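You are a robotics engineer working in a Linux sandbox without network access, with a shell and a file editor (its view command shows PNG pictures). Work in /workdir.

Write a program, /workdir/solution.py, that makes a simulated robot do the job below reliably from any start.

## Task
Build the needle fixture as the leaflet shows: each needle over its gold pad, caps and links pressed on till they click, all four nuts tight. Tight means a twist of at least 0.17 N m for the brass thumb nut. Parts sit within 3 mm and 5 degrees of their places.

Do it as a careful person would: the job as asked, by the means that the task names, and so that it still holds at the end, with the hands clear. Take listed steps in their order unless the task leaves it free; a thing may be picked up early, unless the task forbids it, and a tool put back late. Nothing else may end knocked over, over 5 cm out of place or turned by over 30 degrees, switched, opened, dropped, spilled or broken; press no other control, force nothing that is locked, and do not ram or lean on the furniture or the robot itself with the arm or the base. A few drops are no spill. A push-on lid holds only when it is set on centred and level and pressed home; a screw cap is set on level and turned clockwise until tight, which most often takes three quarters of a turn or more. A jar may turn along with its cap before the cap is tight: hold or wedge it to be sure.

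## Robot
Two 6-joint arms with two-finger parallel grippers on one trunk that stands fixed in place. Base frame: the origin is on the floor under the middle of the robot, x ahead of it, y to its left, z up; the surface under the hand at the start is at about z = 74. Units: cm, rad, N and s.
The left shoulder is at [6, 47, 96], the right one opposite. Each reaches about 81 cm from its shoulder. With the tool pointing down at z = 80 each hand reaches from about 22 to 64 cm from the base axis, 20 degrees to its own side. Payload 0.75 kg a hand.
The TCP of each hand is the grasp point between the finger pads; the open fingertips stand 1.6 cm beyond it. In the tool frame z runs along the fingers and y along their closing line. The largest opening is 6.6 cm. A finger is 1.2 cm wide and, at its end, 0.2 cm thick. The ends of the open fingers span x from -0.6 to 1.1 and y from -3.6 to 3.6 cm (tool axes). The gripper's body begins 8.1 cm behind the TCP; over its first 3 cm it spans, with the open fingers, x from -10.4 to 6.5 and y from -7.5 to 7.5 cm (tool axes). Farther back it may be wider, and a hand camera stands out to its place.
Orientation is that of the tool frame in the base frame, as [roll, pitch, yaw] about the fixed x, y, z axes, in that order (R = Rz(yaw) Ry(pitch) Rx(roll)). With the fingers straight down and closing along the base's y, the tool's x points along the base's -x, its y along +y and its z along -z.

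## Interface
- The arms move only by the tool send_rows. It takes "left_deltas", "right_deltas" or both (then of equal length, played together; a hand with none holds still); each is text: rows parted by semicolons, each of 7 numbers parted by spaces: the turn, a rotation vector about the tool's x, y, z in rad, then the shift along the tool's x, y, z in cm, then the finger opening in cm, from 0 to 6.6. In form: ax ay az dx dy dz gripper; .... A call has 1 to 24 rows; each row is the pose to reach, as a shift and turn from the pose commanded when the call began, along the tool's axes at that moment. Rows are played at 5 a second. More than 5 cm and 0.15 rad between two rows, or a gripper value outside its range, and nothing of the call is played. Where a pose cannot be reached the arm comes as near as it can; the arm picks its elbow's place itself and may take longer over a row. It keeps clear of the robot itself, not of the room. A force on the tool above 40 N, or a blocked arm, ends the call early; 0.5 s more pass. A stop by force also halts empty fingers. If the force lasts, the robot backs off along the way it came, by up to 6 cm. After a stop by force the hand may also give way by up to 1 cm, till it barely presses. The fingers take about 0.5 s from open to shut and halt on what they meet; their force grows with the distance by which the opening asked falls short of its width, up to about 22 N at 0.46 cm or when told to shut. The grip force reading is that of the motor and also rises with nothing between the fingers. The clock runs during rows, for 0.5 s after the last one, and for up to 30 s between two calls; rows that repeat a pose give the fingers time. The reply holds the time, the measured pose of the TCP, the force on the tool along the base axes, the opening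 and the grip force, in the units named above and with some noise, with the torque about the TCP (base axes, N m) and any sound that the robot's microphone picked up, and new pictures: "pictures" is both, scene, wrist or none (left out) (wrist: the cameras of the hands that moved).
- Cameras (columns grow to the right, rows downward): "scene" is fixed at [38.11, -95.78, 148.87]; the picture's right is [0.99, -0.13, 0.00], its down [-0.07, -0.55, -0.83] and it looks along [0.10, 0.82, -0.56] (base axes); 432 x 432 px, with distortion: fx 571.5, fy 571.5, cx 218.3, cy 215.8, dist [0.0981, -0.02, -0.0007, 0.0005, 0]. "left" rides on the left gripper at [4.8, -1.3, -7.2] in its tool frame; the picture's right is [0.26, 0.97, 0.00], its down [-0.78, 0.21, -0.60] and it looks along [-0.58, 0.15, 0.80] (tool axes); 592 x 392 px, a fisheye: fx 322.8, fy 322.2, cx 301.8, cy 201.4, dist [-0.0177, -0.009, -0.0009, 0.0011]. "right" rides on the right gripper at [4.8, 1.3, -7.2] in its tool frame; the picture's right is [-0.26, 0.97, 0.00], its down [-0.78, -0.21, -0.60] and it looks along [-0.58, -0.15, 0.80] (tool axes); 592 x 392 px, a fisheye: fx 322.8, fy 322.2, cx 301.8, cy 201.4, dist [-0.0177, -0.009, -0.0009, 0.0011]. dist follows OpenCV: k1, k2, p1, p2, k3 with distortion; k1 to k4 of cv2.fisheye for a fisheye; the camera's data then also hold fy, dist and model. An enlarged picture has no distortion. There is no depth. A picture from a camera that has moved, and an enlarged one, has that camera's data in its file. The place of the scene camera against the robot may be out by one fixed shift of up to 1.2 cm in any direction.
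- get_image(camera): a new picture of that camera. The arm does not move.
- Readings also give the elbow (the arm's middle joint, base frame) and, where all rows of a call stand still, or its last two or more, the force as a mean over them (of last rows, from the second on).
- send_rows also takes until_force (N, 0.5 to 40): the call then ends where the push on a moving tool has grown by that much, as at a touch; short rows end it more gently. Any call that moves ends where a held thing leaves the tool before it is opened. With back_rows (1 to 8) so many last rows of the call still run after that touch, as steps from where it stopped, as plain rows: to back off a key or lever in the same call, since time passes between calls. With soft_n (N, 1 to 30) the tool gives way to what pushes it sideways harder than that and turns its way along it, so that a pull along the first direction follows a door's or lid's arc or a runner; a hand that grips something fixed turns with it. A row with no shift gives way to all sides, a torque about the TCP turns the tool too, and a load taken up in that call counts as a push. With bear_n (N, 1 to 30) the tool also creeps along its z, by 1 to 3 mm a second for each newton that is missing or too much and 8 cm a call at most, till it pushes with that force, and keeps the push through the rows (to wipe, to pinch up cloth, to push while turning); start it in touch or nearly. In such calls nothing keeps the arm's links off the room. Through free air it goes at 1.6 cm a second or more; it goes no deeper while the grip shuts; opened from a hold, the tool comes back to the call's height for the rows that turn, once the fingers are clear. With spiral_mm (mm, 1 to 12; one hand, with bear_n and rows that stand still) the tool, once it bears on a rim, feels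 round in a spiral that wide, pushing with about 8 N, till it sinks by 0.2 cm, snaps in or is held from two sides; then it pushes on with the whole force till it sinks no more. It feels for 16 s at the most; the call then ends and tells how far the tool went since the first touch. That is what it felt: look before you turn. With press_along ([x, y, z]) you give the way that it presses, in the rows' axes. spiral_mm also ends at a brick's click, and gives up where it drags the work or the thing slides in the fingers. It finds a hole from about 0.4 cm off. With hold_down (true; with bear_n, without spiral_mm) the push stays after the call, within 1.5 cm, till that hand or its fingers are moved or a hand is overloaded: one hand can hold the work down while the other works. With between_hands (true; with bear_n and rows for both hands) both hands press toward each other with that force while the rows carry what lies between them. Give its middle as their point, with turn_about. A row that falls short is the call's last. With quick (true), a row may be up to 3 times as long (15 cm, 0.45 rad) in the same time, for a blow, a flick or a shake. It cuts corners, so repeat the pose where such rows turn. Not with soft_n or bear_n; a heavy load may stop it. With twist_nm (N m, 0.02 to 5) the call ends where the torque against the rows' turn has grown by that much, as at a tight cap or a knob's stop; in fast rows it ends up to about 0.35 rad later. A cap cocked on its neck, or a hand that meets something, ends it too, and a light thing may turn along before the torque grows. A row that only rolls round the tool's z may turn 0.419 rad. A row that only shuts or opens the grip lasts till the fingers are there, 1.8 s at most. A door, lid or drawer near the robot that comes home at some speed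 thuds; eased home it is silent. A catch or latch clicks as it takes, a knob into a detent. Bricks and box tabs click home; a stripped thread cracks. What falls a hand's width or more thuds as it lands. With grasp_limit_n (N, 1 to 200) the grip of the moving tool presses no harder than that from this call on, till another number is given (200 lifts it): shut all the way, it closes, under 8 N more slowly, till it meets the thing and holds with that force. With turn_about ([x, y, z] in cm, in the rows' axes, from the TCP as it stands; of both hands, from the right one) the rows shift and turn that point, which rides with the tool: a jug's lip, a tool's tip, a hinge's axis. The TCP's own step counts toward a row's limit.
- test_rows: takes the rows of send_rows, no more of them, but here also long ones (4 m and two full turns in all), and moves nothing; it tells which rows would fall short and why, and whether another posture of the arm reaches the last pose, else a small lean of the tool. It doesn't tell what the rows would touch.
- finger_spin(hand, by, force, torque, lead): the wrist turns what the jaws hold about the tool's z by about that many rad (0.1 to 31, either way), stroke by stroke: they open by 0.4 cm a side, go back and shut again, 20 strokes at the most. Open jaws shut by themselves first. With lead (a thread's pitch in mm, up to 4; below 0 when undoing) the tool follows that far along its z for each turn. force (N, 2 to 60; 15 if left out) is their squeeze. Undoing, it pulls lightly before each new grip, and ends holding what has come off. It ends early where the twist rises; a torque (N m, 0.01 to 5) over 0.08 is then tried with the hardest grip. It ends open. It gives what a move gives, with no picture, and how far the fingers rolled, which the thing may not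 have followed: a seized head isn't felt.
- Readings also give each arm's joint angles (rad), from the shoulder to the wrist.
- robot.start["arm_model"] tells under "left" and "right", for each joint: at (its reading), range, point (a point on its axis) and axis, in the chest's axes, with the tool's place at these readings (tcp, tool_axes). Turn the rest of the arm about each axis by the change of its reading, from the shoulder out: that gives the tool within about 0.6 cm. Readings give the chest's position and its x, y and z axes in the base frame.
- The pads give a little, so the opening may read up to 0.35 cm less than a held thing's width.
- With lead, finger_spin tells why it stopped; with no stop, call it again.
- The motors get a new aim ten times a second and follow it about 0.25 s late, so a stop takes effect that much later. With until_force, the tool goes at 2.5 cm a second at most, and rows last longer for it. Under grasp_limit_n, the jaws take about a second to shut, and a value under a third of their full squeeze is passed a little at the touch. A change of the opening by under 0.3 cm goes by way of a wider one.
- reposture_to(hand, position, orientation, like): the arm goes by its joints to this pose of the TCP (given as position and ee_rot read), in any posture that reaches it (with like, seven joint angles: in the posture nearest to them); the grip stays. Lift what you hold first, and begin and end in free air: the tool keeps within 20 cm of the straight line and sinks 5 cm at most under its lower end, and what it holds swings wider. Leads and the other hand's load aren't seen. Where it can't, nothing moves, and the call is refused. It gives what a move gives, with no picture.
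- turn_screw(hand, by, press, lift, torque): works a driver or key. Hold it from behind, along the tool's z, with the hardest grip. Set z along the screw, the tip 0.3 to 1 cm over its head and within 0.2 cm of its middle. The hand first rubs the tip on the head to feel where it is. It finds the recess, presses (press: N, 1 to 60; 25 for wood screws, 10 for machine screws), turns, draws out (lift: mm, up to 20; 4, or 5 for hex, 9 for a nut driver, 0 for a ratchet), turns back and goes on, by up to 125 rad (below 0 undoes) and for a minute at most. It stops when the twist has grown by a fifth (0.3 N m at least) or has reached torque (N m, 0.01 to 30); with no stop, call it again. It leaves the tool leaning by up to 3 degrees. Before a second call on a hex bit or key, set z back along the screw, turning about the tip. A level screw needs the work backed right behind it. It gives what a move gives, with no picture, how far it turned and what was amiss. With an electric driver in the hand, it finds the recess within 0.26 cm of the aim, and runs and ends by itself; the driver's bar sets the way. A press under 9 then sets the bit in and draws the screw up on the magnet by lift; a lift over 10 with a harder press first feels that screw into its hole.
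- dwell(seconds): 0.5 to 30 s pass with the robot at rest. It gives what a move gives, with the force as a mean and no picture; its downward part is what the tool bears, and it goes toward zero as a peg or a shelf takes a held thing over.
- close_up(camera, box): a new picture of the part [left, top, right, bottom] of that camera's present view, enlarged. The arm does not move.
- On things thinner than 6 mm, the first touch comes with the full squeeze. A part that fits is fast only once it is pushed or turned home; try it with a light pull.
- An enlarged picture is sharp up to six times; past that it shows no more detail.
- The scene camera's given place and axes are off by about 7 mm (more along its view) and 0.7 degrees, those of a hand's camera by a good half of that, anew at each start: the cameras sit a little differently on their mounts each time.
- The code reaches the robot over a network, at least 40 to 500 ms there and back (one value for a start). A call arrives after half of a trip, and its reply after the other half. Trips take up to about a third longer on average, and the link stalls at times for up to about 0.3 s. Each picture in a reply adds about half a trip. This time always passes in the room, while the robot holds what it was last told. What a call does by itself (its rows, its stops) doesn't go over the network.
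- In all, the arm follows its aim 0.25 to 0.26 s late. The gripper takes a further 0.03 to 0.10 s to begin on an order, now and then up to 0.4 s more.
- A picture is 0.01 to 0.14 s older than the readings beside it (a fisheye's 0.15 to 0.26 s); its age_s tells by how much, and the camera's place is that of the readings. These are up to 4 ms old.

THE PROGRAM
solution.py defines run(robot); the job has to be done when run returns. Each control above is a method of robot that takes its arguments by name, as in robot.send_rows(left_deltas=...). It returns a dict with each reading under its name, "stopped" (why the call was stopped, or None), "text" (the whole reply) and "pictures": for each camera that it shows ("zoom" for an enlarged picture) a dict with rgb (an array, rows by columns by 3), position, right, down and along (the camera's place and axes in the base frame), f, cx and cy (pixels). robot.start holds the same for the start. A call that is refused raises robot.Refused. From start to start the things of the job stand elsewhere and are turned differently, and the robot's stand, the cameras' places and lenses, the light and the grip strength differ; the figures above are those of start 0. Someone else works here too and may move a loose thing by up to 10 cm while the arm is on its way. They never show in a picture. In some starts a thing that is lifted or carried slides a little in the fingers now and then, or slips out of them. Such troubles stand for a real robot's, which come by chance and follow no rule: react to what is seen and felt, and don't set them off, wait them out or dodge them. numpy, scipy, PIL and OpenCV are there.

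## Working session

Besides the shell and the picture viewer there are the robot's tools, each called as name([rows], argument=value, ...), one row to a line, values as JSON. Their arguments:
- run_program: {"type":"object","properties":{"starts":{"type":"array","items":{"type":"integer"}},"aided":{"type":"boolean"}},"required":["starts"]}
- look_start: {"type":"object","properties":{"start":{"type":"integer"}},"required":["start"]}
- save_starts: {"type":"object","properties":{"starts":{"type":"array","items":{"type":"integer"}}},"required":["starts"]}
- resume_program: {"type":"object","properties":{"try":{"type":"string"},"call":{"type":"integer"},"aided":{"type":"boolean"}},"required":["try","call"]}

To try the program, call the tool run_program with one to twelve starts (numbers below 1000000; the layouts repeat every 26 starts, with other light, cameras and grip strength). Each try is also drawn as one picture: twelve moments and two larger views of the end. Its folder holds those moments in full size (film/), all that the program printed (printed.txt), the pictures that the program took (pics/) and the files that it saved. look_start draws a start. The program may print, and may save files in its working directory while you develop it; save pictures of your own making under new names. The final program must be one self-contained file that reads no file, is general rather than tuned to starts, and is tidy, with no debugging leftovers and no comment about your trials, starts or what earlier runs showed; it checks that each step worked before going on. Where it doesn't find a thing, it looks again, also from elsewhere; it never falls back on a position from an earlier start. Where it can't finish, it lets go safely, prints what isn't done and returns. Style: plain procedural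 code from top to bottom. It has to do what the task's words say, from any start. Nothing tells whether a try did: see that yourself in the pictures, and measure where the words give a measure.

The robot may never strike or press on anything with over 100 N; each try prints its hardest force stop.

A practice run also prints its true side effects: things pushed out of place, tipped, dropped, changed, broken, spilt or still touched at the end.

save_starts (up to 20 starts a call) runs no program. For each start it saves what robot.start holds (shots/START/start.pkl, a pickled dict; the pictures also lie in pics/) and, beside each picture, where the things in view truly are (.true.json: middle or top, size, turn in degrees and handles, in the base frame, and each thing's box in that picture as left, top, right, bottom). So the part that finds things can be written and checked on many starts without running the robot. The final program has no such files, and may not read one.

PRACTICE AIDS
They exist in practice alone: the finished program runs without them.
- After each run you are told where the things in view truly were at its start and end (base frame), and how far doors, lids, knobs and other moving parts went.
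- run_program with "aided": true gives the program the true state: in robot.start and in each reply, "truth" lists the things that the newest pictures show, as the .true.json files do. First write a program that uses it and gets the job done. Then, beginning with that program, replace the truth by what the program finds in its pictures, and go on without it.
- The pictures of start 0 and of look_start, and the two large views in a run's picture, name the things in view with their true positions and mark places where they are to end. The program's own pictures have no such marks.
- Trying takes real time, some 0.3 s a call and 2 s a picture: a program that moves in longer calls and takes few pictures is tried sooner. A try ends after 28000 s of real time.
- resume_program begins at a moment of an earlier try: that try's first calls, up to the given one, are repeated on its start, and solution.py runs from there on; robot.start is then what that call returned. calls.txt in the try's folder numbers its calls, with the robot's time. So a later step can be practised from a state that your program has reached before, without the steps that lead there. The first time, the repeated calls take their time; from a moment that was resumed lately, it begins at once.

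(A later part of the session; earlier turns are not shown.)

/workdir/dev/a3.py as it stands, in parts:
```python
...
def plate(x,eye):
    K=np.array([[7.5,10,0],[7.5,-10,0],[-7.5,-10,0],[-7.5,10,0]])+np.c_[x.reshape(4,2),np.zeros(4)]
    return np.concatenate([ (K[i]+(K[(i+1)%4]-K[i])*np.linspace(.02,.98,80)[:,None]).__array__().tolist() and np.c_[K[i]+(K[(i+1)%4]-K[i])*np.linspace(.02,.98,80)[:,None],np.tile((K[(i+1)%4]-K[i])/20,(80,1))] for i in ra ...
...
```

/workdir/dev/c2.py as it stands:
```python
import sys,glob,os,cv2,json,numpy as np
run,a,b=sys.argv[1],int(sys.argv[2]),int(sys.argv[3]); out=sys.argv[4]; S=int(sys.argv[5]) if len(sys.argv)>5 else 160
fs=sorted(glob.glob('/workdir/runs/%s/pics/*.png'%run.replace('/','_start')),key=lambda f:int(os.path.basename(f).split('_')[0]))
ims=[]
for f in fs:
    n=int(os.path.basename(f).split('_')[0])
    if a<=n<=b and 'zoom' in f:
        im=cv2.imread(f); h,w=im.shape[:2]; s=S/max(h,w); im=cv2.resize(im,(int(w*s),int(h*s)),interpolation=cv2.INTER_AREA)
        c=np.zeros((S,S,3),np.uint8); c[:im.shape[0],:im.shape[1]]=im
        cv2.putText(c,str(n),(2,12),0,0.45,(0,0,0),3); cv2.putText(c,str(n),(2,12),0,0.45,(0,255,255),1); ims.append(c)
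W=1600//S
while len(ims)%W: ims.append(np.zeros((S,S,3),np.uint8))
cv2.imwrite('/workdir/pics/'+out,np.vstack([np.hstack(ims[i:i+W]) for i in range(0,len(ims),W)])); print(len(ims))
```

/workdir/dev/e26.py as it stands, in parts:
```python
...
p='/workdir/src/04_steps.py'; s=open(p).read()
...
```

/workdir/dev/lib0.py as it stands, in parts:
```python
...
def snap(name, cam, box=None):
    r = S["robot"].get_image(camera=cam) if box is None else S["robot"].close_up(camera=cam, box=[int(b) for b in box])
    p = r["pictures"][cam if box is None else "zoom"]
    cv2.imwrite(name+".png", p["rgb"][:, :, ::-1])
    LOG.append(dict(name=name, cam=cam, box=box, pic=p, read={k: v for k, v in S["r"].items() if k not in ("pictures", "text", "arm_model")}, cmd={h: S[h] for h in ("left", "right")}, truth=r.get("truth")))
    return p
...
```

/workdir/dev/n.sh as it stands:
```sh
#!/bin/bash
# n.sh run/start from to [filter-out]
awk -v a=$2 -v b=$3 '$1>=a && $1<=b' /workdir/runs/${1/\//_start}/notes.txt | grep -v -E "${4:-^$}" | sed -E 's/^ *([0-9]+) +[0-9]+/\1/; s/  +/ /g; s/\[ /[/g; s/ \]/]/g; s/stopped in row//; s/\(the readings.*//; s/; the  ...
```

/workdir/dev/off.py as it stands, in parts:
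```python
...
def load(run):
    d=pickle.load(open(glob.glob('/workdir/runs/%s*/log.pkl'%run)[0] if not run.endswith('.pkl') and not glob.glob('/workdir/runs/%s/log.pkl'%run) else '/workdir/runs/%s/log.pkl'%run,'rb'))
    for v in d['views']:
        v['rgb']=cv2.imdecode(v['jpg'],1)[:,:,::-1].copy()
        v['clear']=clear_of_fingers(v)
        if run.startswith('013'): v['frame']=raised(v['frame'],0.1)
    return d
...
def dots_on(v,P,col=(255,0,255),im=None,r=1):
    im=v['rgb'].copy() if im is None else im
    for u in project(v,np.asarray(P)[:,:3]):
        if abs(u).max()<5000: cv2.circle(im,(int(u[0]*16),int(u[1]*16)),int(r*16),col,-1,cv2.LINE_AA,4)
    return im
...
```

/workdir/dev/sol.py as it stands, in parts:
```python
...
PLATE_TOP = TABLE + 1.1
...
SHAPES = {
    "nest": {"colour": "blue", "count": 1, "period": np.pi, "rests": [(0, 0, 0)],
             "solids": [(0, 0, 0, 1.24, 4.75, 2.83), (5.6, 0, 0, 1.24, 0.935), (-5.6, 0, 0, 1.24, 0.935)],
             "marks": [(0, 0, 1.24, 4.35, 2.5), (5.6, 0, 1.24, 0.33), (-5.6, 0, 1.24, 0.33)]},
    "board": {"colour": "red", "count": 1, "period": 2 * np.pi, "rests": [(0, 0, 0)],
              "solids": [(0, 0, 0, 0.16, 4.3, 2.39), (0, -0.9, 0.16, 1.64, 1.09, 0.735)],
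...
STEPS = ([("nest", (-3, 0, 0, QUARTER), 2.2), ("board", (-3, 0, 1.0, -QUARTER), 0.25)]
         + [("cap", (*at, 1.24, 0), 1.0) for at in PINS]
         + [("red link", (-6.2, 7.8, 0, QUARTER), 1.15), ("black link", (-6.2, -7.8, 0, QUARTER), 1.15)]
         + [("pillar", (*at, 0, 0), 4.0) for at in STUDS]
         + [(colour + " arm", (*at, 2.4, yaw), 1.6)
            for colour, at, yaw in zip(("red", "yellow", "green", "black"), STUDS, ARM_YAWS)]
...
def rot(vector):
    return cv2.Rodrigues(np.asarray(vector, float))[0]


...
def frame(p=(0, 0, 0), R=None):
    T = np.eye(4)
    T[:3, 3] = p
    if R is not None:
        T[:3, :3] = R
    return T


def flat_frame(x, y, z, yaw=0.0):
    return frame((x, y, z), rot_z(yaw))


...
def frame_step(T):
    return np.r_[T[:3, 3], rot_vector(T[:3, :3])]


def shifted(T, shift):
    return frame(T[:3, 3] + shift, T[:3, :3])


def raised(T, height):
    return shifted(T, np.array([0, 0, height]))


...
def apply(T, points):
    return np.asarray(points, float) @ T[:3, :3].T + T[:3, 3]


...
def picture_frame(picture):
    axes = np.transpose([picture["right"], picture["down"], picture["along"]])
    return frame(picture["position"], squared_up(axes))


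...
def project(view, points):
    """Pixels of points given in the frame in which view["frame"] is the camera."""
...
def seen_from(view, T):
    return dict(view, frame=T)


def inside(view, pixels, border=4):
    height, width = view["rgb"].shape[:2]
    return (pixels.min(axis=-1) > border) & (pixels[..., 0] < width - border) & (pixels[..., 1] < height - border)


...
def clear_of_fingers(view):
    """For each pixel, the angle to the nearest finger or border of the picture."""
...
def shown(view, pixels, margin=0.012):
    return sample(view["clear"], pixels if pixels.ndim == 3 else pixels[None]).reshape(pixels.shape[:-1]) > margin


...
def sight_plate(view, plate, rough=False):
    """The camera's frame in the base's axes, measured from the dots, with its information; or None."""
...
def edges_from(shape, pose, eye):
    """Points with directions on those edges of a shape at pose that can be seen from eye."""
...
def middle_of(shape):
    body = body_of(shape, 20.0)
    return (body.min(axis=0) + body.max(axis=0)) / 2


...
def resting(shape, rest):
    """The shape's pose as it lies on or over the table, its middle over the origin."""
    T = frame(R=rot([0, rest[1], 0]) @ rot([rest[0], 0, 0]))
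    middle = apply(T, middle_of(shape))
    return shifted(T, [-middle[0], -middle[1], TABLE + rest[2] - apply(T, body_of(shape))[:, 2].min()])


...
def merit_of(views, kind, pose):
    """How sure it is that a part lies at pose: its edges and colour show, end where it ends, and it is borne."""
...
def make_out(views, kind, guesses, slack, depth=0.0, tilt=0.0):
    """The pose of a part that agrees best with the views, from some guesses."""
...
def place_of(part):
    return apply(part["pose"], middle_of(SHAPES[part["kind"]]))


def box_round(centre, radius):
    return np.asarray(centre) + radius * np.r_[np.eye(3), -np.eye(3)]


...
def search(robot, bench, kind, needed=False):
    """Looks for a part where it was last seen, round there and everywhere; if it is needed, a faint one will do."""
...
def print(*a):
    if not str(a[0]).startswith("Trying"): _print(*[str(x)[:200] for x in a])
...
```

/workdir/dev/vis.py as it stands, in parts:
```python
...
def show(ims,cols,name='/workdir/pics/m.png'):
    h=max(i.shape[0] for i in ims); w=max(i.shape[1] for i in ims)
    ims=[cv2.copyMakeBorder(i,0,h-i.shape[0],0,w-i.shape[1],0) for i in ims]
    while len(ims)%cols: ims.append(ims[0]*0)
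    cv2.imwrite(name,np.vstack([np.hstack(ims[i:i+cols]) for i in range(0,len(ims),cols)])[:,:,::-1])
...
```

```bash
cd /workdir/runs; python3 - <<'EOF'
import glob,re
for f in sorted(glob.glob('02[6-9]*/notes.txt')+glob.glob('03[01]*/notes.txt')):
    kind=None; out=[]; sl=[]
    for l in open(f):
        m=re.search(r' take (.*?) (left|right) ',l)
        if m: kind=m.group(1)
        m=re.search(r'sink to -0.05 \[(.*?)\]',l)
        if m and kind=='pillar':
            v=[float(x) for x in m.group(1).split()]
            if v[2]>0.25: out.append(v)
        if 'TROUBLE' in l and ('left the tool' in l or 'slipped' in l): sl.append(kind+'@'+l.split()[0])
    if out or sl: print(f[:-10],out,sl)
EOF
sed -n 414,426p 032_start107/calls.txt; cat 032_start128/pics/900_zoom.json; sed -n 30,60p ../src/30_camera.py; grep -v '#D$' ../src/55_map.py | sed -n '/^def heights/,$p'; cat ../dev/off.py | head -30
```

```text
026_start29 [] ['nut@228', 'cap@335', 'green arm@629', 'black arm@687', 'nut@876']
026_start38 [] ['nest@144', 'board@195', 'red link@363']
026_start41 [] ['pillar@208', 'pillar@243', 'pillar@527', 'yellow arm@645', 'yellow arm@709']
026_start42 [] ['nest@152', 'board@197', 'pillar@285', 'red link@366', 'red link@623', 'red link@888']
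026_start44 [] ['nut@216', 'pillar@264', 'pillar@320', 'black link@450']
026_start54 [] ['nut@217', 'pillar@631', 'red arm@675', 'yellow arm@721', 'green arm@784']
026_start58 [] ['nest@120', 'nest@134', 'board@182', 'board@228']
026_start60 [] ['yellow arm@114', 'nest@162', 'nest@210']
026_start65 [] ['black link@192', 'cap@270', 'pillar@367', 'pillar@400']
026_start71 [] ['nut@229', 'nut@259', 'nut@276', 'pillar@476', 'nut@710']
030_start20 [[0.17, 0.04, 0.27]] []
030_start21 [] ['pillar@335', 'nut@363']
030_start22 [] ['cap@176', 'cap@194', 'black link@380']
030_start24 [[0.08, 0.21, 0.34]] ['pillar@233']
030_start25 [] ['black link@350', 'pillar@426', 'pillar@512', 'yellow arm@838']
030_start79 [] ['black arm@173', 'cap@306', 'cap@323', 'cap@471']
030_start80 [] ['black link@390', 'red arm@611', 'green arm@780', 'green arm@806', 'nut@1083']
030_start83 [] ['nest@118', 'nest@141', 'board@225', 'pillar@300', 'pillar@339']
030_start87 [] ['nut@182', 'nut@210', 'nut@241', 'pillar@297', 'nut@316', 'nut@333', 'cap@386']
030_start88 [] ['pillar@347', 'red arm@472', 'green arm@606', 'nut@826']
030_start96 [] ['cap@199', 'pillar@239', 'yellow arm@605', 'green arm@718']
031_start104 [] ['pillar@271']
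031_start110 [] ['nut@908']
031_start112 [] ['pillar@261']
031_start116 [] ['nest@122', 'pillar@375', 'pillar@475', 'yellow arm@613']
031_start118 [] ['black arm@648']
414 723.3 s close_up
415 724.7 s send_rows
416 726.1 s send_rows
417 727.5 s send_rows
418 728.9 s send_rows
419 730.1 s send_rows
420 731.6 s send_rows
421 731.7 s close_up
422 733.6 s send_rows
423 735.1 s send_rows
424 735.2 s close_up
425 736.7 s send_rows
426 738.1 s send_rows
{"position": [43.12, -30.2, 91.19], "right": [0.2451, 0.9685, 0.0436], "down": [0.7728, -0.2224, 0.5946], "along": [0.5856, -0.112, -0.8029], "f": 1337.1, "cx": 309.6, "cy": 811.0, "age_s": 0.252}    return cv2.remap(image, pixels[..., 0], pixels[..., 1], cv2.INTER_LINEAR, borderMode=cv2.BORDER_REPLICATE)


def look(robot, arm, points=None, least=50):
    """A picture from the hand's camera, enlarged to hold the given points."""
    if points is None:
        picture = robot.get_image(camera=arm["side"])["pictures"][arm["side"]]
    else:
        pixels = project(dict(arm["lens"], frame=true_camera(arm, arm["q"])), points)
        size = np.array(arm["size"])
        pixels = np.clip(pixels, 0, size)
        half = np.clip(np.ptp(pixels, axis=0).max() / 2, least, size.min() / 2 - 1)
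        middle = np.clip((pixels.min(axis=0) + pixels.max(axis=0)) / 2, half, size - half)
        box = np.r_[middle - half, middle + half].round().astype(int).tolist()
        picture = robot.close_up(camera=arm["side"], box=box)["pictures"]["zoom"]
    read = picture_frame(picture)
    if len(arm["mounts"]) < 8:
        arm["mounts"].append(inv(forward(arm, arm["q"])[0]) @ read)
        arm["mount"] = frame(np.median([T[:3, 3] for T in arm["mounts"]], axis=0),
                             squared_up(sum(T[:3, :3] for T in arm["mounts"])))
    arm["q"] = read_joints(arm, read @ inv(arm["mount"]), arm["q"])
    return new_view(picture, arm, true_camera(arm, arm["q"]))


def new_view(picture, arm, camera):
    view = {key: picture[key] for key in ("rgb", "f", "fy", "cx", "cy", "dist", "model") if key in picture}
    view.update(read=picture_frame(picture), q=arm["q"], frame=camera, tip=arm["tip"], width=arm["width"])
    view["clear"] = clear_of_fingers(view)
    return view


def heights(things):
    """How high some shapes, each at its pose, stand over each cell of the table."""
    layer = np.zeros(MAP_SIZE, np.float32)
    for shape, pose in things:
        points = apply(pose, body_of(shape, 0.18))
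        np.maximum.at(layer, cells_of(points), np.maximum(points[:, 2] - TABLE, 0.05))
    return layer


def shapes_of(parts):
    return [(SHAPES[part["kind"]], part["pose"]) for part in parts]


def on_base(bench, plate):
    """The base and what is fitted to it, were it at plate."""
    return [(BASE, plate)] + [(SHAPES[part["kind"]], plate @ part["goal"]) for part in bench["fitted"]]


def note_clutter(bench):
    """Notes where things that are no part of the job stand, and how high they may be."""
    bench["free"] |= widened(heights(on_base(bench, bench["plate"]) + shapes_of(bench["parts"])) > 0, 1.2) > 0
    _, labels, stats, _ = cv2.connectedComponentsWithStats((~bench["free"]).astype(np.uint8))
    bench["free"] |= stats[labels, cv2.CC_STAT_AREA] < 1.5 / CELL ** 2
    top = cv2.resize(np.cumprod(bench["solid"], axis=0).sum(axis=0).astype(np.float32), MAP_SIZE[::-1])
    bench["front edge"] = np.argmax(bench["free"].sum(axis=1) > 30 / CELL) + int(1.5 / CELL)
    top[:bench["front edge"]] = 0
    bench["clutter"] = top * ~bench["free"]


def obstacles(things, clutter):
    """Height maps of what the hand must not touch, should keep off, had better keep off, and might touch."""
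    layer = heights(things)
    layer[:int((OWN_STAND - MAP_LOW[0]) / CELL)] = 10
    layers = np.dstack([layer, widened(layer, 0.5), widened(layer, 1.2),
                        cv2.GaussianBlur(widened(clutter, 0.5), (0, 0), 2)])
    return np.where(layers > 0, layers, [-0.4, -1, -1, -1]).astype(np.float32)
import sys, pickle, time, glob, json
sys.path.insert(0,'/workdir/dev')
import os
os.environ["OPENBLAS_NUM_THREADS"]="1"
from sol import *
from builtins import print
cv2.setNumThreads(1)
from vis import show, plot, scatter
np.set_printoptions(precision=3, suppress=True, linewidth=170)
def load(run):
    d=pickle.load(open(glob.glob('/workdir/runs/%s*/log.pkl'%run)[0] if not run.endswith('.pkl') and not glob.glob('/workdir/runs/%s/log.pkl'%run) else '/workdir/runs/%s/log.pkl'%run,'rb'))
    for v in d['views']:
        v['rgb']=cv2.imdecode(v['jpg'],1)[:,:,::-1].copy()
        v['clear']=clear_of_fingers(v)
        if run.startswith('013'): v['frame']=raised(v['frame'],0.1)
    return d
def sm(v):
    if 'smooth' not in v: v['smooth']=cv2.GaussianBlur(v['rgb'].astype(np.float32),(0,0),0.8)
    return v
def dots_on(v,P,col=(255,0,255),im=None,r=1):
    im=v['rgb'].copy() if im is None else im
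    for u in project(v,np.asarray(P)[:,:3]):
        if abs(u).max()<5000: cv2.circle(im,(int(u[0]*16),int(u[1]*16)),int(r*16),col,-1,cv2.LINE_AA,4)
    return im
def label(im,t):
    im=im.copy(); cv2.putText(im,str(t),(3,14),0,0.5,(0,0,0),3); cv2.putText(im,str(t),(3,14),0,0.5,(255,255,0),1); return im
```

```bash
cd /workdir/dev; cat > c3.py <<'EOF'
from g3 import *
def upended(shape,pose):
    m=middle_of(shape); return pose@frame(m,rot([np.pi,0,0]))@frame(-m)
def pic(run,n,like,width=6.6):
    f='/workdir/runs/%s/pics/%03d_zoom'%(run,n); p=json.load(open(f+'.json')); p['rgb']=cv2.imread(f+'.png')[:,:,::-1].copy()
    v={k:p[k] for k in ('rgb','f','cx','cy')}; v.update(frame=picture_frame(p),read=picture_frame(p),tip=like['tip'],width=width,q=like['q'],n=n); v['clear']=clear_of_fingers(v); return v
sh=SHAPES['nut']
if __name__=='__main__':
  res=[]
  for f in sorted(glob.glob('/workdir/runs/03[01]*/log.pkl'))[int(sys.argv[1])::2]:
    d=pickle.load(open(f,'rb'))
    for v in d['views']:
        if v['tag']=='take nut' and 'fit' in v and v['width']>5:
            v['rgb']=cv2.imdecode(v['jpg'],1)[:,:,::-1].copy(); v['clear']=clear_of_fingers(v); v['least']=0.6; like=v
            pose=v['fit'][1]; a=merit_of([v],'nut',pose); b=merit_of([v],'nut',make_out([v],'nut',[upended(sh,pose)],0.3))
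            res.append(a-b)
            if a-b<0.12 or pose[2,2]<0.9: print(f.split('/')[3],v['call'],'zz %.1f  %.2f flipped %.2f'%(pose[2,2],a,b))
  print(len(res),np.percentile(res,[0,5,25,50,100]))
  v=pic('032_start128',900,like); v['least']=0.6
  h,w=v['rgb'].shape[:2]; ray=v['frame'][:3,:3]@[(0.47*w-v['cx'])/v['f'],(0.6*h-v['cy'])/v['f'],1]; c=v['frame'][:3,3]+ray*(75-v['frame'][2,3])/ray[2]
  g=shifted(resting(sh,(0,0,0)),[c[0],c[1],0]); pose=make_out([v],'nut',[g,shifted(g,[.5,0,0]),shifted(g,[-.5,0,0])],0.3,0.3)
  print(merit_of([v],'nut',pose),merit_of([v],'nut',make_out([v],'nut',[upended(sh,pose)],0.3)),pose[:3,3])
EOF
(python3 c3.py 0 > /tmp/o0 & python3 c3.py 1 > /tmp/o1; wait); cat /tmp/o0 /tmp/o1
```

```text
69 [0.267 0.325 0.343 0.357 0.484]
0.6282915192873194 0.6599566857927331 [ 48.231 -31.113  73.45 ]
030_start80 1118 zz 1.0  0.68 flipped 0.61
030_start80 1133 zz 1.0  0.67 flipped 0.72
030_start80 1173 zz 1.0  0.38 flipped 0.37
030_start80 1188 zz 1.0  0.45 flipped 0.37
030_start80 1205 zz 0.0  0.72 flipped 0.21
030_start87 259 zz 0.0  0.73 flipped 0.25
86 [-0.046  0.251  0.344  0.365  0.505]
0.6285050583987244 0.6574868860117252 [ 48.233 -31.114  73.444]
```

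```bash
cd /workdir/dev; cat > c4.py <<'EOF'
from c3 import *
d=load('031_start114'); like=[v for v in d['views'] if v['tag']=='check pillar'][0]
def try_(v,plate,kind,goal,hs):
    s=sight_plate(v,plate,True)
    if s is None: print('no sight'); return
    seen=v['frame']@inv(s['frame']); v=dict(seen_from(v,plate@s['frame']),least=0.5); seen=plate
    out=[]
    for h in hs:
        pose=make_out([v],kind,[raised(seen@goal,h)],0.1,0.15 if h else 0); out.append((round(merit_of([v],kind,pose),2),frame_step(inv(seen@goal)@pose)[:3].round(2)))
    print(v['n'],[o[0] for o in out],max(out,key=lambda o:o[0]))
    if kind=='nut':
        pose=make_out([v],kind,[upended(sh,seen@goal)],0.15,0.2); print('  flipped',merit_of([v],kind,pose),apply(inv(seen@goal)@pose,middle_of(sh))-middle_of(sh))
for n in (426,428,430,487,489,491):
    try_(pic('032_start107',n,like),flat_frame(43.7,-15.4,PLATE_TOP,np.radians(-22)),'pillar',flat_frame(*STEPS[6][1]),np.arange(0,4,0.5))
for n in (979,1037,1082):
    try_(pic('032_start128',n,like),flat_frame(43.2,-14,PLATE_TOP,np.radians(-8)),'nut',flat_frame(*STEPS[15][1]),[0,0.01,0.3])
try_(pic('032_start128',880,like),flat_frame(43.2,-14,PLATE_TOP,np.radians(-8)),'nut',flat_frame(*STEPS[14][1]),[0,0.01,0.3])
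EOF
python3 c4.py
```

```text
426 [np.float64(-0.18), np.float64(0.46), np.float64(0.56), np.float64(0.76), np.float64(0.84), np.float64(0.89), np.float64(0.85), np.float64(0.68)] (np.float64(0.89), array([-0.02,  0.04,  2.54]))
428 [np.float64(-0.25), np.float64(0.09), np.float64(0.1), np.float64(0.09), np.float64(0.78), np.float64(0.83), np.float64(0.83), np.float64(0.12)] (np.float64(0.83), array([-0.14,  0.02,  2.54]))
430 [np.float64(-0.14), np.float64(-0.15), np.float64(-0.18), np.float64(0.7), np.float64(0.77), np.float64(0.82), np.float64(0.81), np.float64(0.64)] (np.float64(0.82), array([0.02, 0.  , 2.58]))
487 [np.float64(-0.04), np.float64(-0.03), np.float64(0.56), np.float64(0.75), np.float64(0.81), np.float64(0.84), np.float64(0.82), np.float64(0.75)] (np.float64(0.84), array([-0.02,  0.04,  2.5 ]))
489 [np.float64(-0.01), np.float64(0.35), np.float64(0.1), np.float64(0.12), np.float64(0.7), np.float64(0.79), np.float64(0.77), np.float64(0.11)] (np.float64(0.79), array([-0.12,  0.02,  2.52]))
491 [np.float64(0.04), np.float64(0.0), np.float64(-0.07), np.float64(0.69), np.float64(0.74), np.float64(0.76), np.float64(0.75), np.float64(0.75)] (np.float64(0.76), array([ 0.01, -0.01,  2.57]))
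979 [np.float64(0.56), np.float64(0.54), np.float64(0.52)] (np.float64(0.56), array([-0.23, -0.08, -0.  ]))
  flipped 0.7814991914386926 [ 0.013  0.005 -0.071]
1037 [np.float64(0.55), np.float64(0.56), np.float64(0.5)] (np.float64(0.56), array([-0.21, -0.02, -0.12]))
  flipped 0.7712406876133938 [ 0.008  0.081 -0.073]
1082 [np.float64(0.55), np.float64(0.56), np.float64(0.5)] (np.float64(0.56), array([-0.18, -0.06, -0.09]))
  flipped 0.7799426930229025 [ 0.069 -0.025 -0.071]
880 [np.float64(0.83), np.float64(0.83), np.float64(0.82)] (np.float64(0.83), array([ 0.02,  0.01, -0.  ]))
  flipped 0.4284382434898607 [0.281 0.207 0.098]
```

```bash
cd /workdir/dev; cat > c5.py <<'EOF'
from c3 import *
d=load('030_start80'); ims=[]
for v in d['views']:
    if v['tag']=='take nut' and v['call']>1100 and 'fit' in v:
        v['least']=0.6; pose=v['fit'][1]; p2=make_out([v],'nut',[upended(sh,pose)],0.3,0.1,0.02)
        print(v['call'],pose[:3,3],merit_of([v],'nut',pose),merit_of([v],'nut',p2))
        for p in (pose,p2): ims.append(cv2.resize(dots_on(v,edges_from(sh,p,v['frame'][:3,3])),(300,300)))
show(ims[::2]+ims[1::2],len(ims)//2)
EOF
python3 c5.py; sed -n 1,12p vis.py
```

```text
1118 [ 69.868 -23.824  73.992] 0.677031454663071 0.586216800750343
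1133 [ 56.57  -22.041  73.999] 0.6690257788827659 0.7224651860091291
1173 [ 49.384 -32.843  74.002] 0.38300069883063925 0.37700942667029524
1188 [ 52.262 -30.493  73.999] 0.4528519297396501 0.33888820021577737
1205 [ 53.361 -30.218  75.193] 0.717105966881451 0.21785863530408564
1218 [ 54.555 -32.966  73.997] 0.8158372651021001 0.4681427581038519
import numpy as np, cv2, pickle
from scipy.spatial.transform import Rotation as Rot
from scipy.optimize import least_squares
from scipy.spatial import cKDTree
np.set_printoptions(precision=3, suppress=True, linewidth=170)
def cam_of(pic):
    C=np.array([pic["right"], pic["down"], pic["along"]], float).T
    U,_,V=np.linalg.svd(C)
    return np.array(pic["position"], float), U@V
def proj(pic, c, C, P):
    X=(np.atleast_2d(P)-c)@C
    if pic.get("model")=="fisheye":
```

View /workdir/pics/m.png

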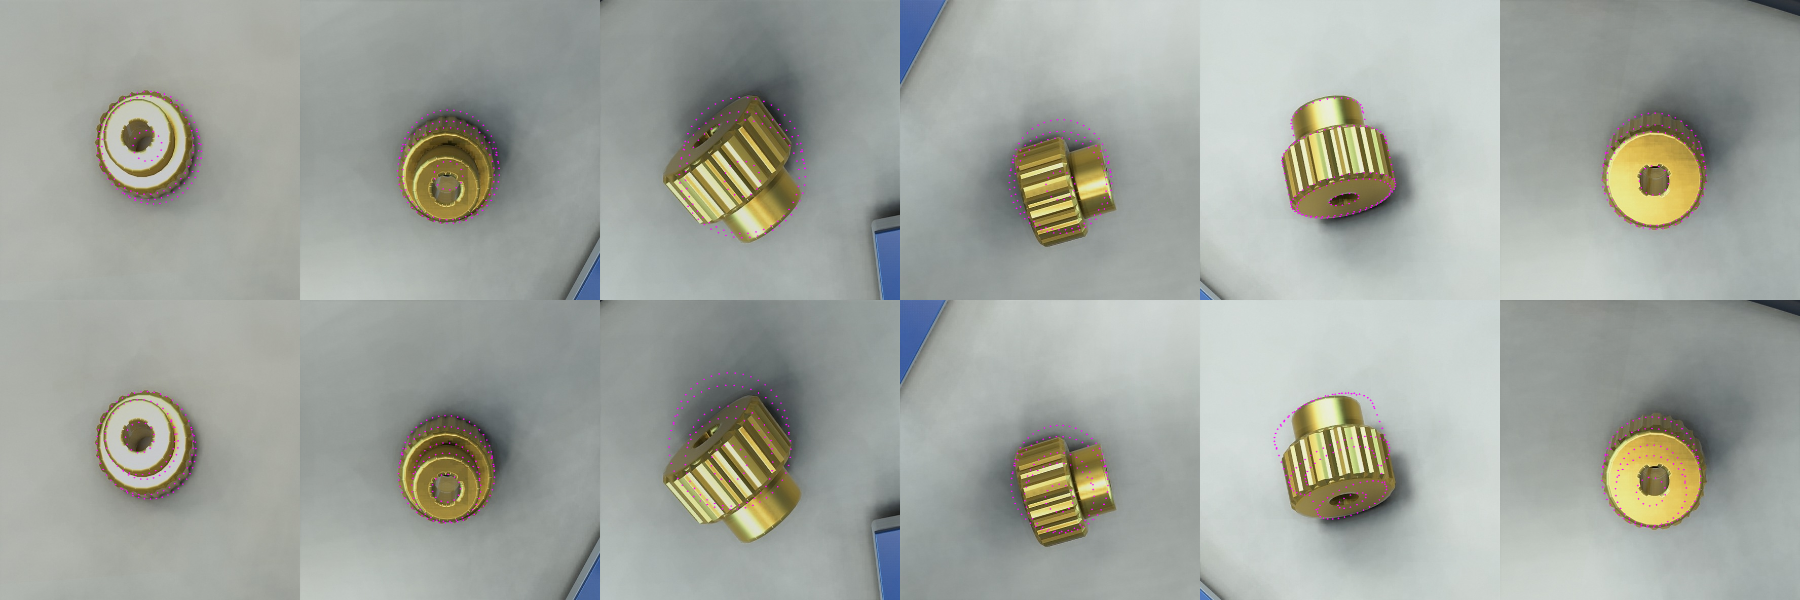

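```bash
cd /workdir/dev; cat > c6.py <<'EOF'
from c3 import *
import collections
res=collections.defaultdict(list)
for f in sorted(glob.glob('/workdir/runs/03[01]*/log.pkl'))[int(sys.argv[1])::2]:
    d=pickle.load(open(f,'rb')); ks=[k for k in d['snap'] if k!='ready']; b=snap(d,min(ks))
    for v in d['views']:
        if v['tag']=='check nut' and 'fit' in v: poses=[v['fit'][1]]
        elif v['call']<=min(ks) and v['tag'] in('survey','inspect') and 'dist' not in v:
            poses=[p['pose'] for p in b['parts'] if p['kind']=='nut' and inside(dict(v,rgb=cv2.imdecode(v['jpg'],1)),project(v,box_round(place_of(p),1.5))).all()]
        else: continue
        if not poses: continue
        v['rgb']=cv2.imdecode(v['jpg'],1)[:,:,::-1].copy(); v['clear']=clear_of_fingers(v)
        for pose in poses:
            if not shown(v,project(v,box_round(pose[:3,3]+[0,0,1],1.3))).all(): continue
            pose=make_out([v],'nut',[pose],0.3,0.05,0.005); a=merit_of([v],'nut',pose); c=merit_of([v],'nut',make_out([v],'nut',[upended(sh,pose)],0.3))
            res[v['tag']].append((a,a-c))
for k,r in res.items(): print(k,len(r),np.percentile(r,[0,1,5,25,50,100],axis=0).T)
EOF
(python3 c6.py 0 > /tmp/o0 & python3 c6.py 1 > /tmp/o1; wait); cat /tmp/o0 /tmp/o1; cat mock.py | head -80; cat x_drop.py
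```

```text
survey 205 [[0.42  0.669 0.699 0.74  0.769 0.899]
 [0.154 0.175 0.206 0.263 0.292 0.396]]
check nut 32 [[0.779 0.781 0.788 0.803 0.819 0.865]
 [0.301 0.309 0.327 0.339 0.347 0.406]]
survey 196 [[0.561 0.651 0.687 0.737 0.783 0.916]
 [0.171 0.181 0.225 0.277 0.3   0.388]]
check nut 43 [[-0.334 -0.274 -0.058  0.796  0.814  0.862]
 [-0.156 -0.125 -0.029  0.327  0.348  0.398]]
from off import *
import sol
class Refused(Exception): pass
class Mock:
    Refused=Refused
    def __init__(s,b):
        s.b=b; s.arms={a['side']:a for a in b['arms']}; s.q={k:a['q'].copy() for k,a in s.arms.items()}
        s.aim={k:forward(a,a['q'])[0] for k,a in s.arms.items()}; s.w={k:6.6 for k in s.q}; s.stop={k:0 for k in s.q}; s.t=0; s.strokes=0; s.start=s.reply(); s.low=99
    def reply(s,stopped=None):
        r=dict(stopped=stopped,text='a snap' ,pictures={})
        for k,a in s.arms.items():
            T=forward(a,s.q[k])[0]
            r.update({k+'_position':T[:3,3],k+'_ee_rot':Rotation.from_matrix(T[:3,:3]).as_euler('xyz'),k+'_joint angles':np.insert(s.q[k],2,0),k+'_grip_width':s.w[k],k+'_contact_force':[0,0,0],k+'_moment':[0,0,0]})
        return r
    def go(s,k,T):
        a=s.arms[k]; q=read_joints(a,T,s.q[k]); q=read_joints(a,T,q); q=np.clip(s.q[k],2*q-lead(a,q,1),2*q-lead(a,q,-1))
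        c=np.clip(q,a['range'][:,0],a['range'][:,1])
        if abs(c-q).max()>0.01: print('      RANGE',k,(q-c).round(2),TAG[0])
        s.q[k]=c
    def send_rows(s,pictures=None,twist_nm=None,**k):
        (name,text),=k.items(); k=name.split('_')[0]
        rows=np.array([[float(x) for x in r.split()] for r in text.split(';')]); assert 1<=len(rows)<=24,len(rows)
        prev=np.eye(4); s.t+=0.2*len(rows)+0.8
        for r in rows:
            T=frame(r[3:6],rot(r[:3])); d=frame_step(inv(prev)@T); prev=T
            roll=abs(d[3:5]).max()<1e-3 and abs(d[:3]).max()<1e-3
            if np.linalg.norm(d[:3])>5 or np.linalg.norm(d[3:])>(0.419 if roll else 0.15) or not 0<=r[6]<=6.6: print('      REFUSED',d,r[6],TAG[0]); raise Refused('row')
        for r in rows:
            T=s.aim[k]@frame(r[3:6],rot(r[:3])); s.go(k,T); s.w[k]=max(r[6],s.stop[k])
        s.aim[k]=T
        if twist_nm:
            s.strokes+=1
            if s.strokes%8 in (7,0): return s.reply('torque')
        return s.reply()
    def reposture_to(s,hand,position,orientation,like):
        s.q[hand]=np.array(like)[JOINTS]; s.aim[hand]=frame(position,Rotation.from_euler('xyz',orientation).as_matrix()); s.go(hand,s.aim[hand]); s.t+=2
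        return s.reply()
    def pic(s,k):
        a=s.arms[k]; T=forward(a,s.q[k])[0]@a['mount']; s.t+=2.2
        return dict(a['lens'],rgb=np.zeros((392,592,3),np.uint8),position=T[:3,3],right=T[:3,0],down=T[:3,1],along=T[:3,2])
    def get_image(s,camera): return dict(s.reply(),pictures={camera:s.pic(camera)})
    def close_up(s,camera,box):
        assert 0<=box[0]<box[2]<=592 and 0<=box[1]<box[3]<=392,box
        return dict(s.reply(),pictures={'zoom':s.pic(camera)})
def mock_run(b):
    for a in b['arms']: a.update(reach=upright_reach(a,b['plate'][:3,3]),grip=6.6,width=6.6); a['aim']=forward(a,a['q'])[0]; a.setdefault('table',np.zeros(3))
    b.update({'base lost':False,'placed':None,'refits':0,'lost':[]}); b['front edge']=np.argmax(b['free'].sum(axis=1) > 30 / CELL) + int(1.5 / CELL)
    m=Mock(b); robot=Spy(m); SPY[:]=[robot]; BENCH[:]=[b]; NOTES.clear()
    sol.sight_plate=lambda view,plate,rough=False: dict(frame=inv(plate)@view['frame'],count=50)
    sol.make_out=lambda views,kind,guesses,*a,**k: guesses[0]
    sol.merit_of=lambda *a:0.8; sol.wrong_way_up=lambda *a:False
    sol.hunt=lambda cuts,shape,pose,*a,**k: pose
    sol.fit=lambda cuts,shape,pose,*a,**k: pose
    sol.rate=lambda *a: np.array([0.8,0.8])
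    sol.cuts_around=lambda *a: []
    sol.examine=lambda bench,views,kind,guess,rolls: dict(kind=kind,pose=guess,merit=0.8)
    def locate(robot,bench,arm,guess): return view_from(robot,arm,guess,36,0.55)
    sol.locate_base=locate
    sol.calibrate=lambda *a:[1]*3
    def search(robot,bench,kind,needed=False): print('   search',kind); bench['fitted'].append(dict(kind=kind,fast=True,goal=flat_frame(*STEPS[len(bench['fitted'])][1]))); return True
    sol.search=search
    def close(robot,arm,tip,grip): m.stop[arm['side']]=grip['width']-0.1; return CLOSE(robot,arm,tip,grip)
    sol.close_on=close
    def lg(robot,arm,opening): LET(robot,arm,opening); m.stop[arm['side']]=0
    sol.let_go=lg
    build(robot,b); stand_clear(robot,b)
    print('fitted',len(b['fitted']),'sim time %.0f'%m.t,'calls',robot.calls)
CLOSE,LET=close_on,let_go
if __name__=='__main__':
    for run in sys.argv[1:]:
        print('==',run); t=time.time()
        mock_run(pickle.load(open('/workdir/runs/023_start%s/log.pkl'%run,'rb'))['snap']['ready'])
        open('/tmp/notes_%s.txt'%run,'w').write('\n'.join(NOTES)); print('cpu %.0f'%(time.time()-t))

# practice only: lets go of a carried part now and then, to rehearse finding it and standing it up again
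_move_over = move_over
DROPS = {"left": 4, "rng": None, "flip": 2}
KNOWN = [[40.9, 4.7], [40.9, 13.8], [44.4, -7.3], [41.1, -0.6], [41.5, 3.7], [37.3, 5.7], [38.0, 14.4], [41.9, -1.2], [41.5, 3.7], [39.5, 15.7], [41.4, 3.6], [41.5, 8.7], [42.7, -8.4], [41.5, 13.7], [41.5, 3.7], [41.5, 3.7], [41.6, 1.5], [32.7, -38.2], [36.8, 2.3], [41.5, 3.7]]
def move_over(robot, arm, tip, grip=None):
    if DROPS["rng"] is None:
        DROPS["rng"] = np.random.default_rng(int(robot.start["pictures"]["left"]["rgb"].sum()) % 100000)
        nest = [t["centre"][:2] for t in robot.start.get("truth") or [] if t["name"] == "board nest"]
        if not nest or np.linalg.norm(np.array(KNOWN) - nest[0], axis=1).min() > 0.15: DROPS["left"] = DROPS["flip"] = 0
        note("rehearsals", DROPS["left"])
    rng = DROPS["rng"]
    if arm["held"] and DROPS["left"] and rng.random() < 0.15:
        DROPS["left"] -= 1
        if rng.random() < 0.7:
            share = max(0.0, rng.uniform(-0.2, 0.9))
            goal = shifted(lifted(true_tip(arm)), share * (lifted(tip) - lifted(true_tip(arm)))[:3, 3])
            try:
                _move_over(robot, arm, blend(lifted(true_tip(arm)), lifted(tip), share))
            except RuntimeError as e:
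                note("rehearsal move failed", e)
        note("REHEARSED DROP", arm["held"]["kind"], true_tip(arm)[:3, 3].round(1))
        send(robot, arm, np.zeros((5, 6)), [min(6.6, arm["width"] + 0.7)] * 5)
        send(robot, arm, np.zeros((5, 6)), [0.0] * 5)
        raise RuntimeError("the held thing left the tool (rehearsed)")
    return _move_over(robot, arm, tip, grip)
_fit_next = fit_next
def fit_next(robot, bench):
    global ways_down
    kind = STEPS[len(bench["fitted"])][0]
    parts = [p for p in bench["parts"] if p["kind"] == kind]
    if kind in ("yellow arm", "green arm", "black arm") and DROPS["flip"] and DROPS.get("flipped") != kind and parts:
        keep, ways_down = ways_down, lambda kind: [((np.pi, -1.3, 0), (np.pi, 0, 0), 0)]
        try:
            DROPS["flipped"] = kind
            if relay_way(bench, parts[0])[2] is not None:
                DROPS["flip"] -= 1
                note("REHEARSED FLIP", kind)
                relay(robot, bench, parts[0])
                return
        finally:
            ways_down = keep
    _fit_next(robot, bench)
```

```bash
cd /workdir/dev; for s in 106 110; do n=$(grep "won't go in" ../runs/031_start$s/notes.txt | awk '{print $1}'); W=130 ./n.sh 031/$s $((n-75)) $((n+2)) "settle|dots|blotch" | cut -c1-120 | tail -38; echo; done; python3 c2.py 032/119 520 800 a.png 160
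```

```text
454 at grip [0.62 -0.56 0.74]
455 TROUBLE the fingers didn't get hold of the pillar 
455 search pillar 2
461 direct pillar inf
461 relay cost 8.4
461 take pillar right [70.8 -21.9 75.2] lean 34 x 0.0 w 1.58 span 1.58 cost 5.0
464 seen #123 0.82 [0.11 -0.03 -0.] [0. -0. 0.]
467 at grip [0.13 0.02 -0.02]
468 shut 1.46 of 1.58
469 put pillar [53.5 -26.8 74.] lean 0 cost 2.0
473 in hand #124 [0.81 0.79 0.79 0.65] w 1.46 [0.17 0.01 -0.01 -0. 0.3 0.]
474 down [-0.24 -0.02 -0.37]
476 direct pillar 0.8
476 take pillar right [53.7 -26.7 75.2] lean 0 x 0.0 w 1.58 span 1.58 cost 0.0
479 seen #125 0.75 [-0.19 -0.03 -0.] [-0. 0. -0.]
482 at grip [-0.04 -0.02 -0.03]
483 shut 1.44 of 1.58
486 in hand #126 [0.52 0.65 0.65 0.55] w 1.44 [0.14 0.03 -0.3 0. -0. -0.]
490 in hand #127 [0.74 0.69 0.71 0.59] w 1.44 [0.14 0.04 -0.3 0. -0. -0.]
490 off [0.05 0.02 4.44]
491 sink to 3.40 [0.34 0.17 4.2] w 1.44 F [0. -0. 12.] Mz 0.04 
493 in hand #128 [0.77 0.73 0.74 0.6] w 1.44 [0.14 0.03 -0.3 0. -0. -0.]
500 in hand #129 [0.75 0.72 0.72 0.6] w 1.44 [0.14 0.02 -0.3 0. -0. -0.]
500 off [0.09 -0.06 4.41]
501 sink to 3.40 [0.28 0.15 4.2] w 1.44 F [2. 0. 12.] Mz -0.01 
502 wiggled [0.33 0.21 4.21] w 1.44 F [8. 4. 5.] Mz 0.00 
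504 in hand #130 [0.58 0.65 0.67 0.58] w 1.44 [0.14 0.03 -0.31 0. -0. -0.]
508 in hand #131 [0.75 0.72 0.7 0.6] w 1.44 [0.14 0.03 -0.31 0. -0. -0.]
508 off [0.06 -0.13 4.33]
509 sink to 3.40 [0.29 0.04 4.19] w 1.44 F [2. 1. 11.] Mz 0.00 
510 wiggled [0.43 0.13 4.21] w 1.43 F [10. 6. 4.] Mz 0.02 
512 in hand #132 [0.68 0.64 0.65 0.53] w 1.43 [0.13 0.02 -0.31 0. -0. -0.]
516 in hand #133 [0.7 0.68 0.68 0.61] w 1.43 [0.13 0.02 -0.31 0. -0. -0.]
516 off [0.02 -0.07 4.31]
517 sink to 3.40 [0.23 0.1 4.17] w 1.43 F [1. 1. 10.] Mz 0.05 
518 wiggled [0.4 0.15 4.14] w 1.41 F [4. 3. 5.] Mz 0.03 
519 TROUBLE the pillar won't go in 
520 put pillar [53.5 -24.5 74.] lean 0 cost 2.7

495 at grip [-0.06 0. 0.06]
496 shut 1.46 of 1.58
499 in hand #116 [0.7 0.72 0.72 0.66] w 1.45 [0.1 0.03 -0.06 0. 0.1 0.]
503 in hand #117 [0.71 0.68 0.68 0.61] w 1.45 [0.1 0.03 -0.06 0. 0.1 0.]
503 off [-0.02 0.04 4.53]
504 sink to 3.40 [-0.03 0.04 3.35] w 1.42 F [3. 3. 0.] Mz -0.02 
505 sink to 2.70 [-0.07 0.01 2.7] w 1.42 F [2. 3. 2.] Mz -0.02 
506 sink to -0.05 [-0.09 0.04 0.1] w 1.42 F [3. 3. 7.] Mz 0.01 
510 check #118 0.71 [0.02 0.06 0.] [-0. 0. -0.] 
510 FITTED pillar True
510 direct pillar 2.1
510 take pillar right [58.5 -14.8 75.2] lean 17 x 0.0 w 1.58 span 1.58 cost 0.0
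512 seen #119 0.84 [0.02 0.04 -0.] [0. -0. 0.]
515 at grip [-0.12 -0.1 -0.09]
516 shut 1.41 of 1.58
519 in hand #120 [0.56 0.65 0.65 0.55] w 1.41 [0.06 0.02 -0.49 0. 0. 0.]
523 in hand #121 [0.79 0.76 0.76 0.65] w 1.41 [0.06 0.03 -0.49 0. 0. 0.]
523 off [0.03 0.06 4.47]
524 sink to 3.40 [0.24 0.18 4.22] w 1.41 F [-8. -8. 10.] Mz 0.05 
526 in hand #122 [0.81 0.78 0.78 0.69] w 1.41 [0.06 0.04 -0.49 0. 0. 0.]
530 in hand #123 [0.76 0.74 0.74 0.64] w 1.41 [0.06 0.03 -0.49 0. 0. 0.]
530 off [0.05 0.14 4.63]
537 in hand #124 [0.78 0.75 0.75 0.67] w 1.41 [0.06 0.03 -0.49 0. 0. 0.]
537 off [0.07 0.04 4.43]
538 sink to 3.40 [0.2 0.12 4.22] w 1.41 F [-4. -5. 9.] Mz -0.02 
539 wiggled [0.39 0.26 4.22] w 1.46 F [7. 8. 6.] Mz -0.06 
541 in hand #125 [0.59 0.69 0.69 0.62] w 1.46 [0.04 0.03 -0.47 0. 0. 0.]
545 in hand #126 [0.74 0.71 0.71 0.61] w 1.42 [0.04 0.02 -0.47 0. 0. 0.]
545 off [-0.01 0.15 4.43]
546 sink to 3.40 [0.26 0.27 4.21] w 1.42 F [-5. -4. 10.] Mz 0.08 
547 wiggled [0.29 0.3 4.22] w 1.42 F [4. 5. 5.] Mz 0.01 
549 in hand #127 [0.78 0.77 0.77 0.69] w 1.42 [0.04 0.03 -0.47 0. 0. 0.]
553 in hand #128 [0.74 0.71 0.71 0.62] w 1.42 [0.05 0.02 -0.47 0. 0. 0.]
553 off [-0.05 0.02 4.52]
554 sink to 3.40 [0.18 0.17 4.2] w 1.42 F [-1. -1. 11.] Mz -0.04 
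555 wiggled [0.37 0.34 4.21] w 1.42 F [6. 8. 6.] Mz -0.05 
556 TROUBLE the pillar won't go in 
557 put pillar [50.8 -13.5 74.] lean 0 cost 3.0

60
```

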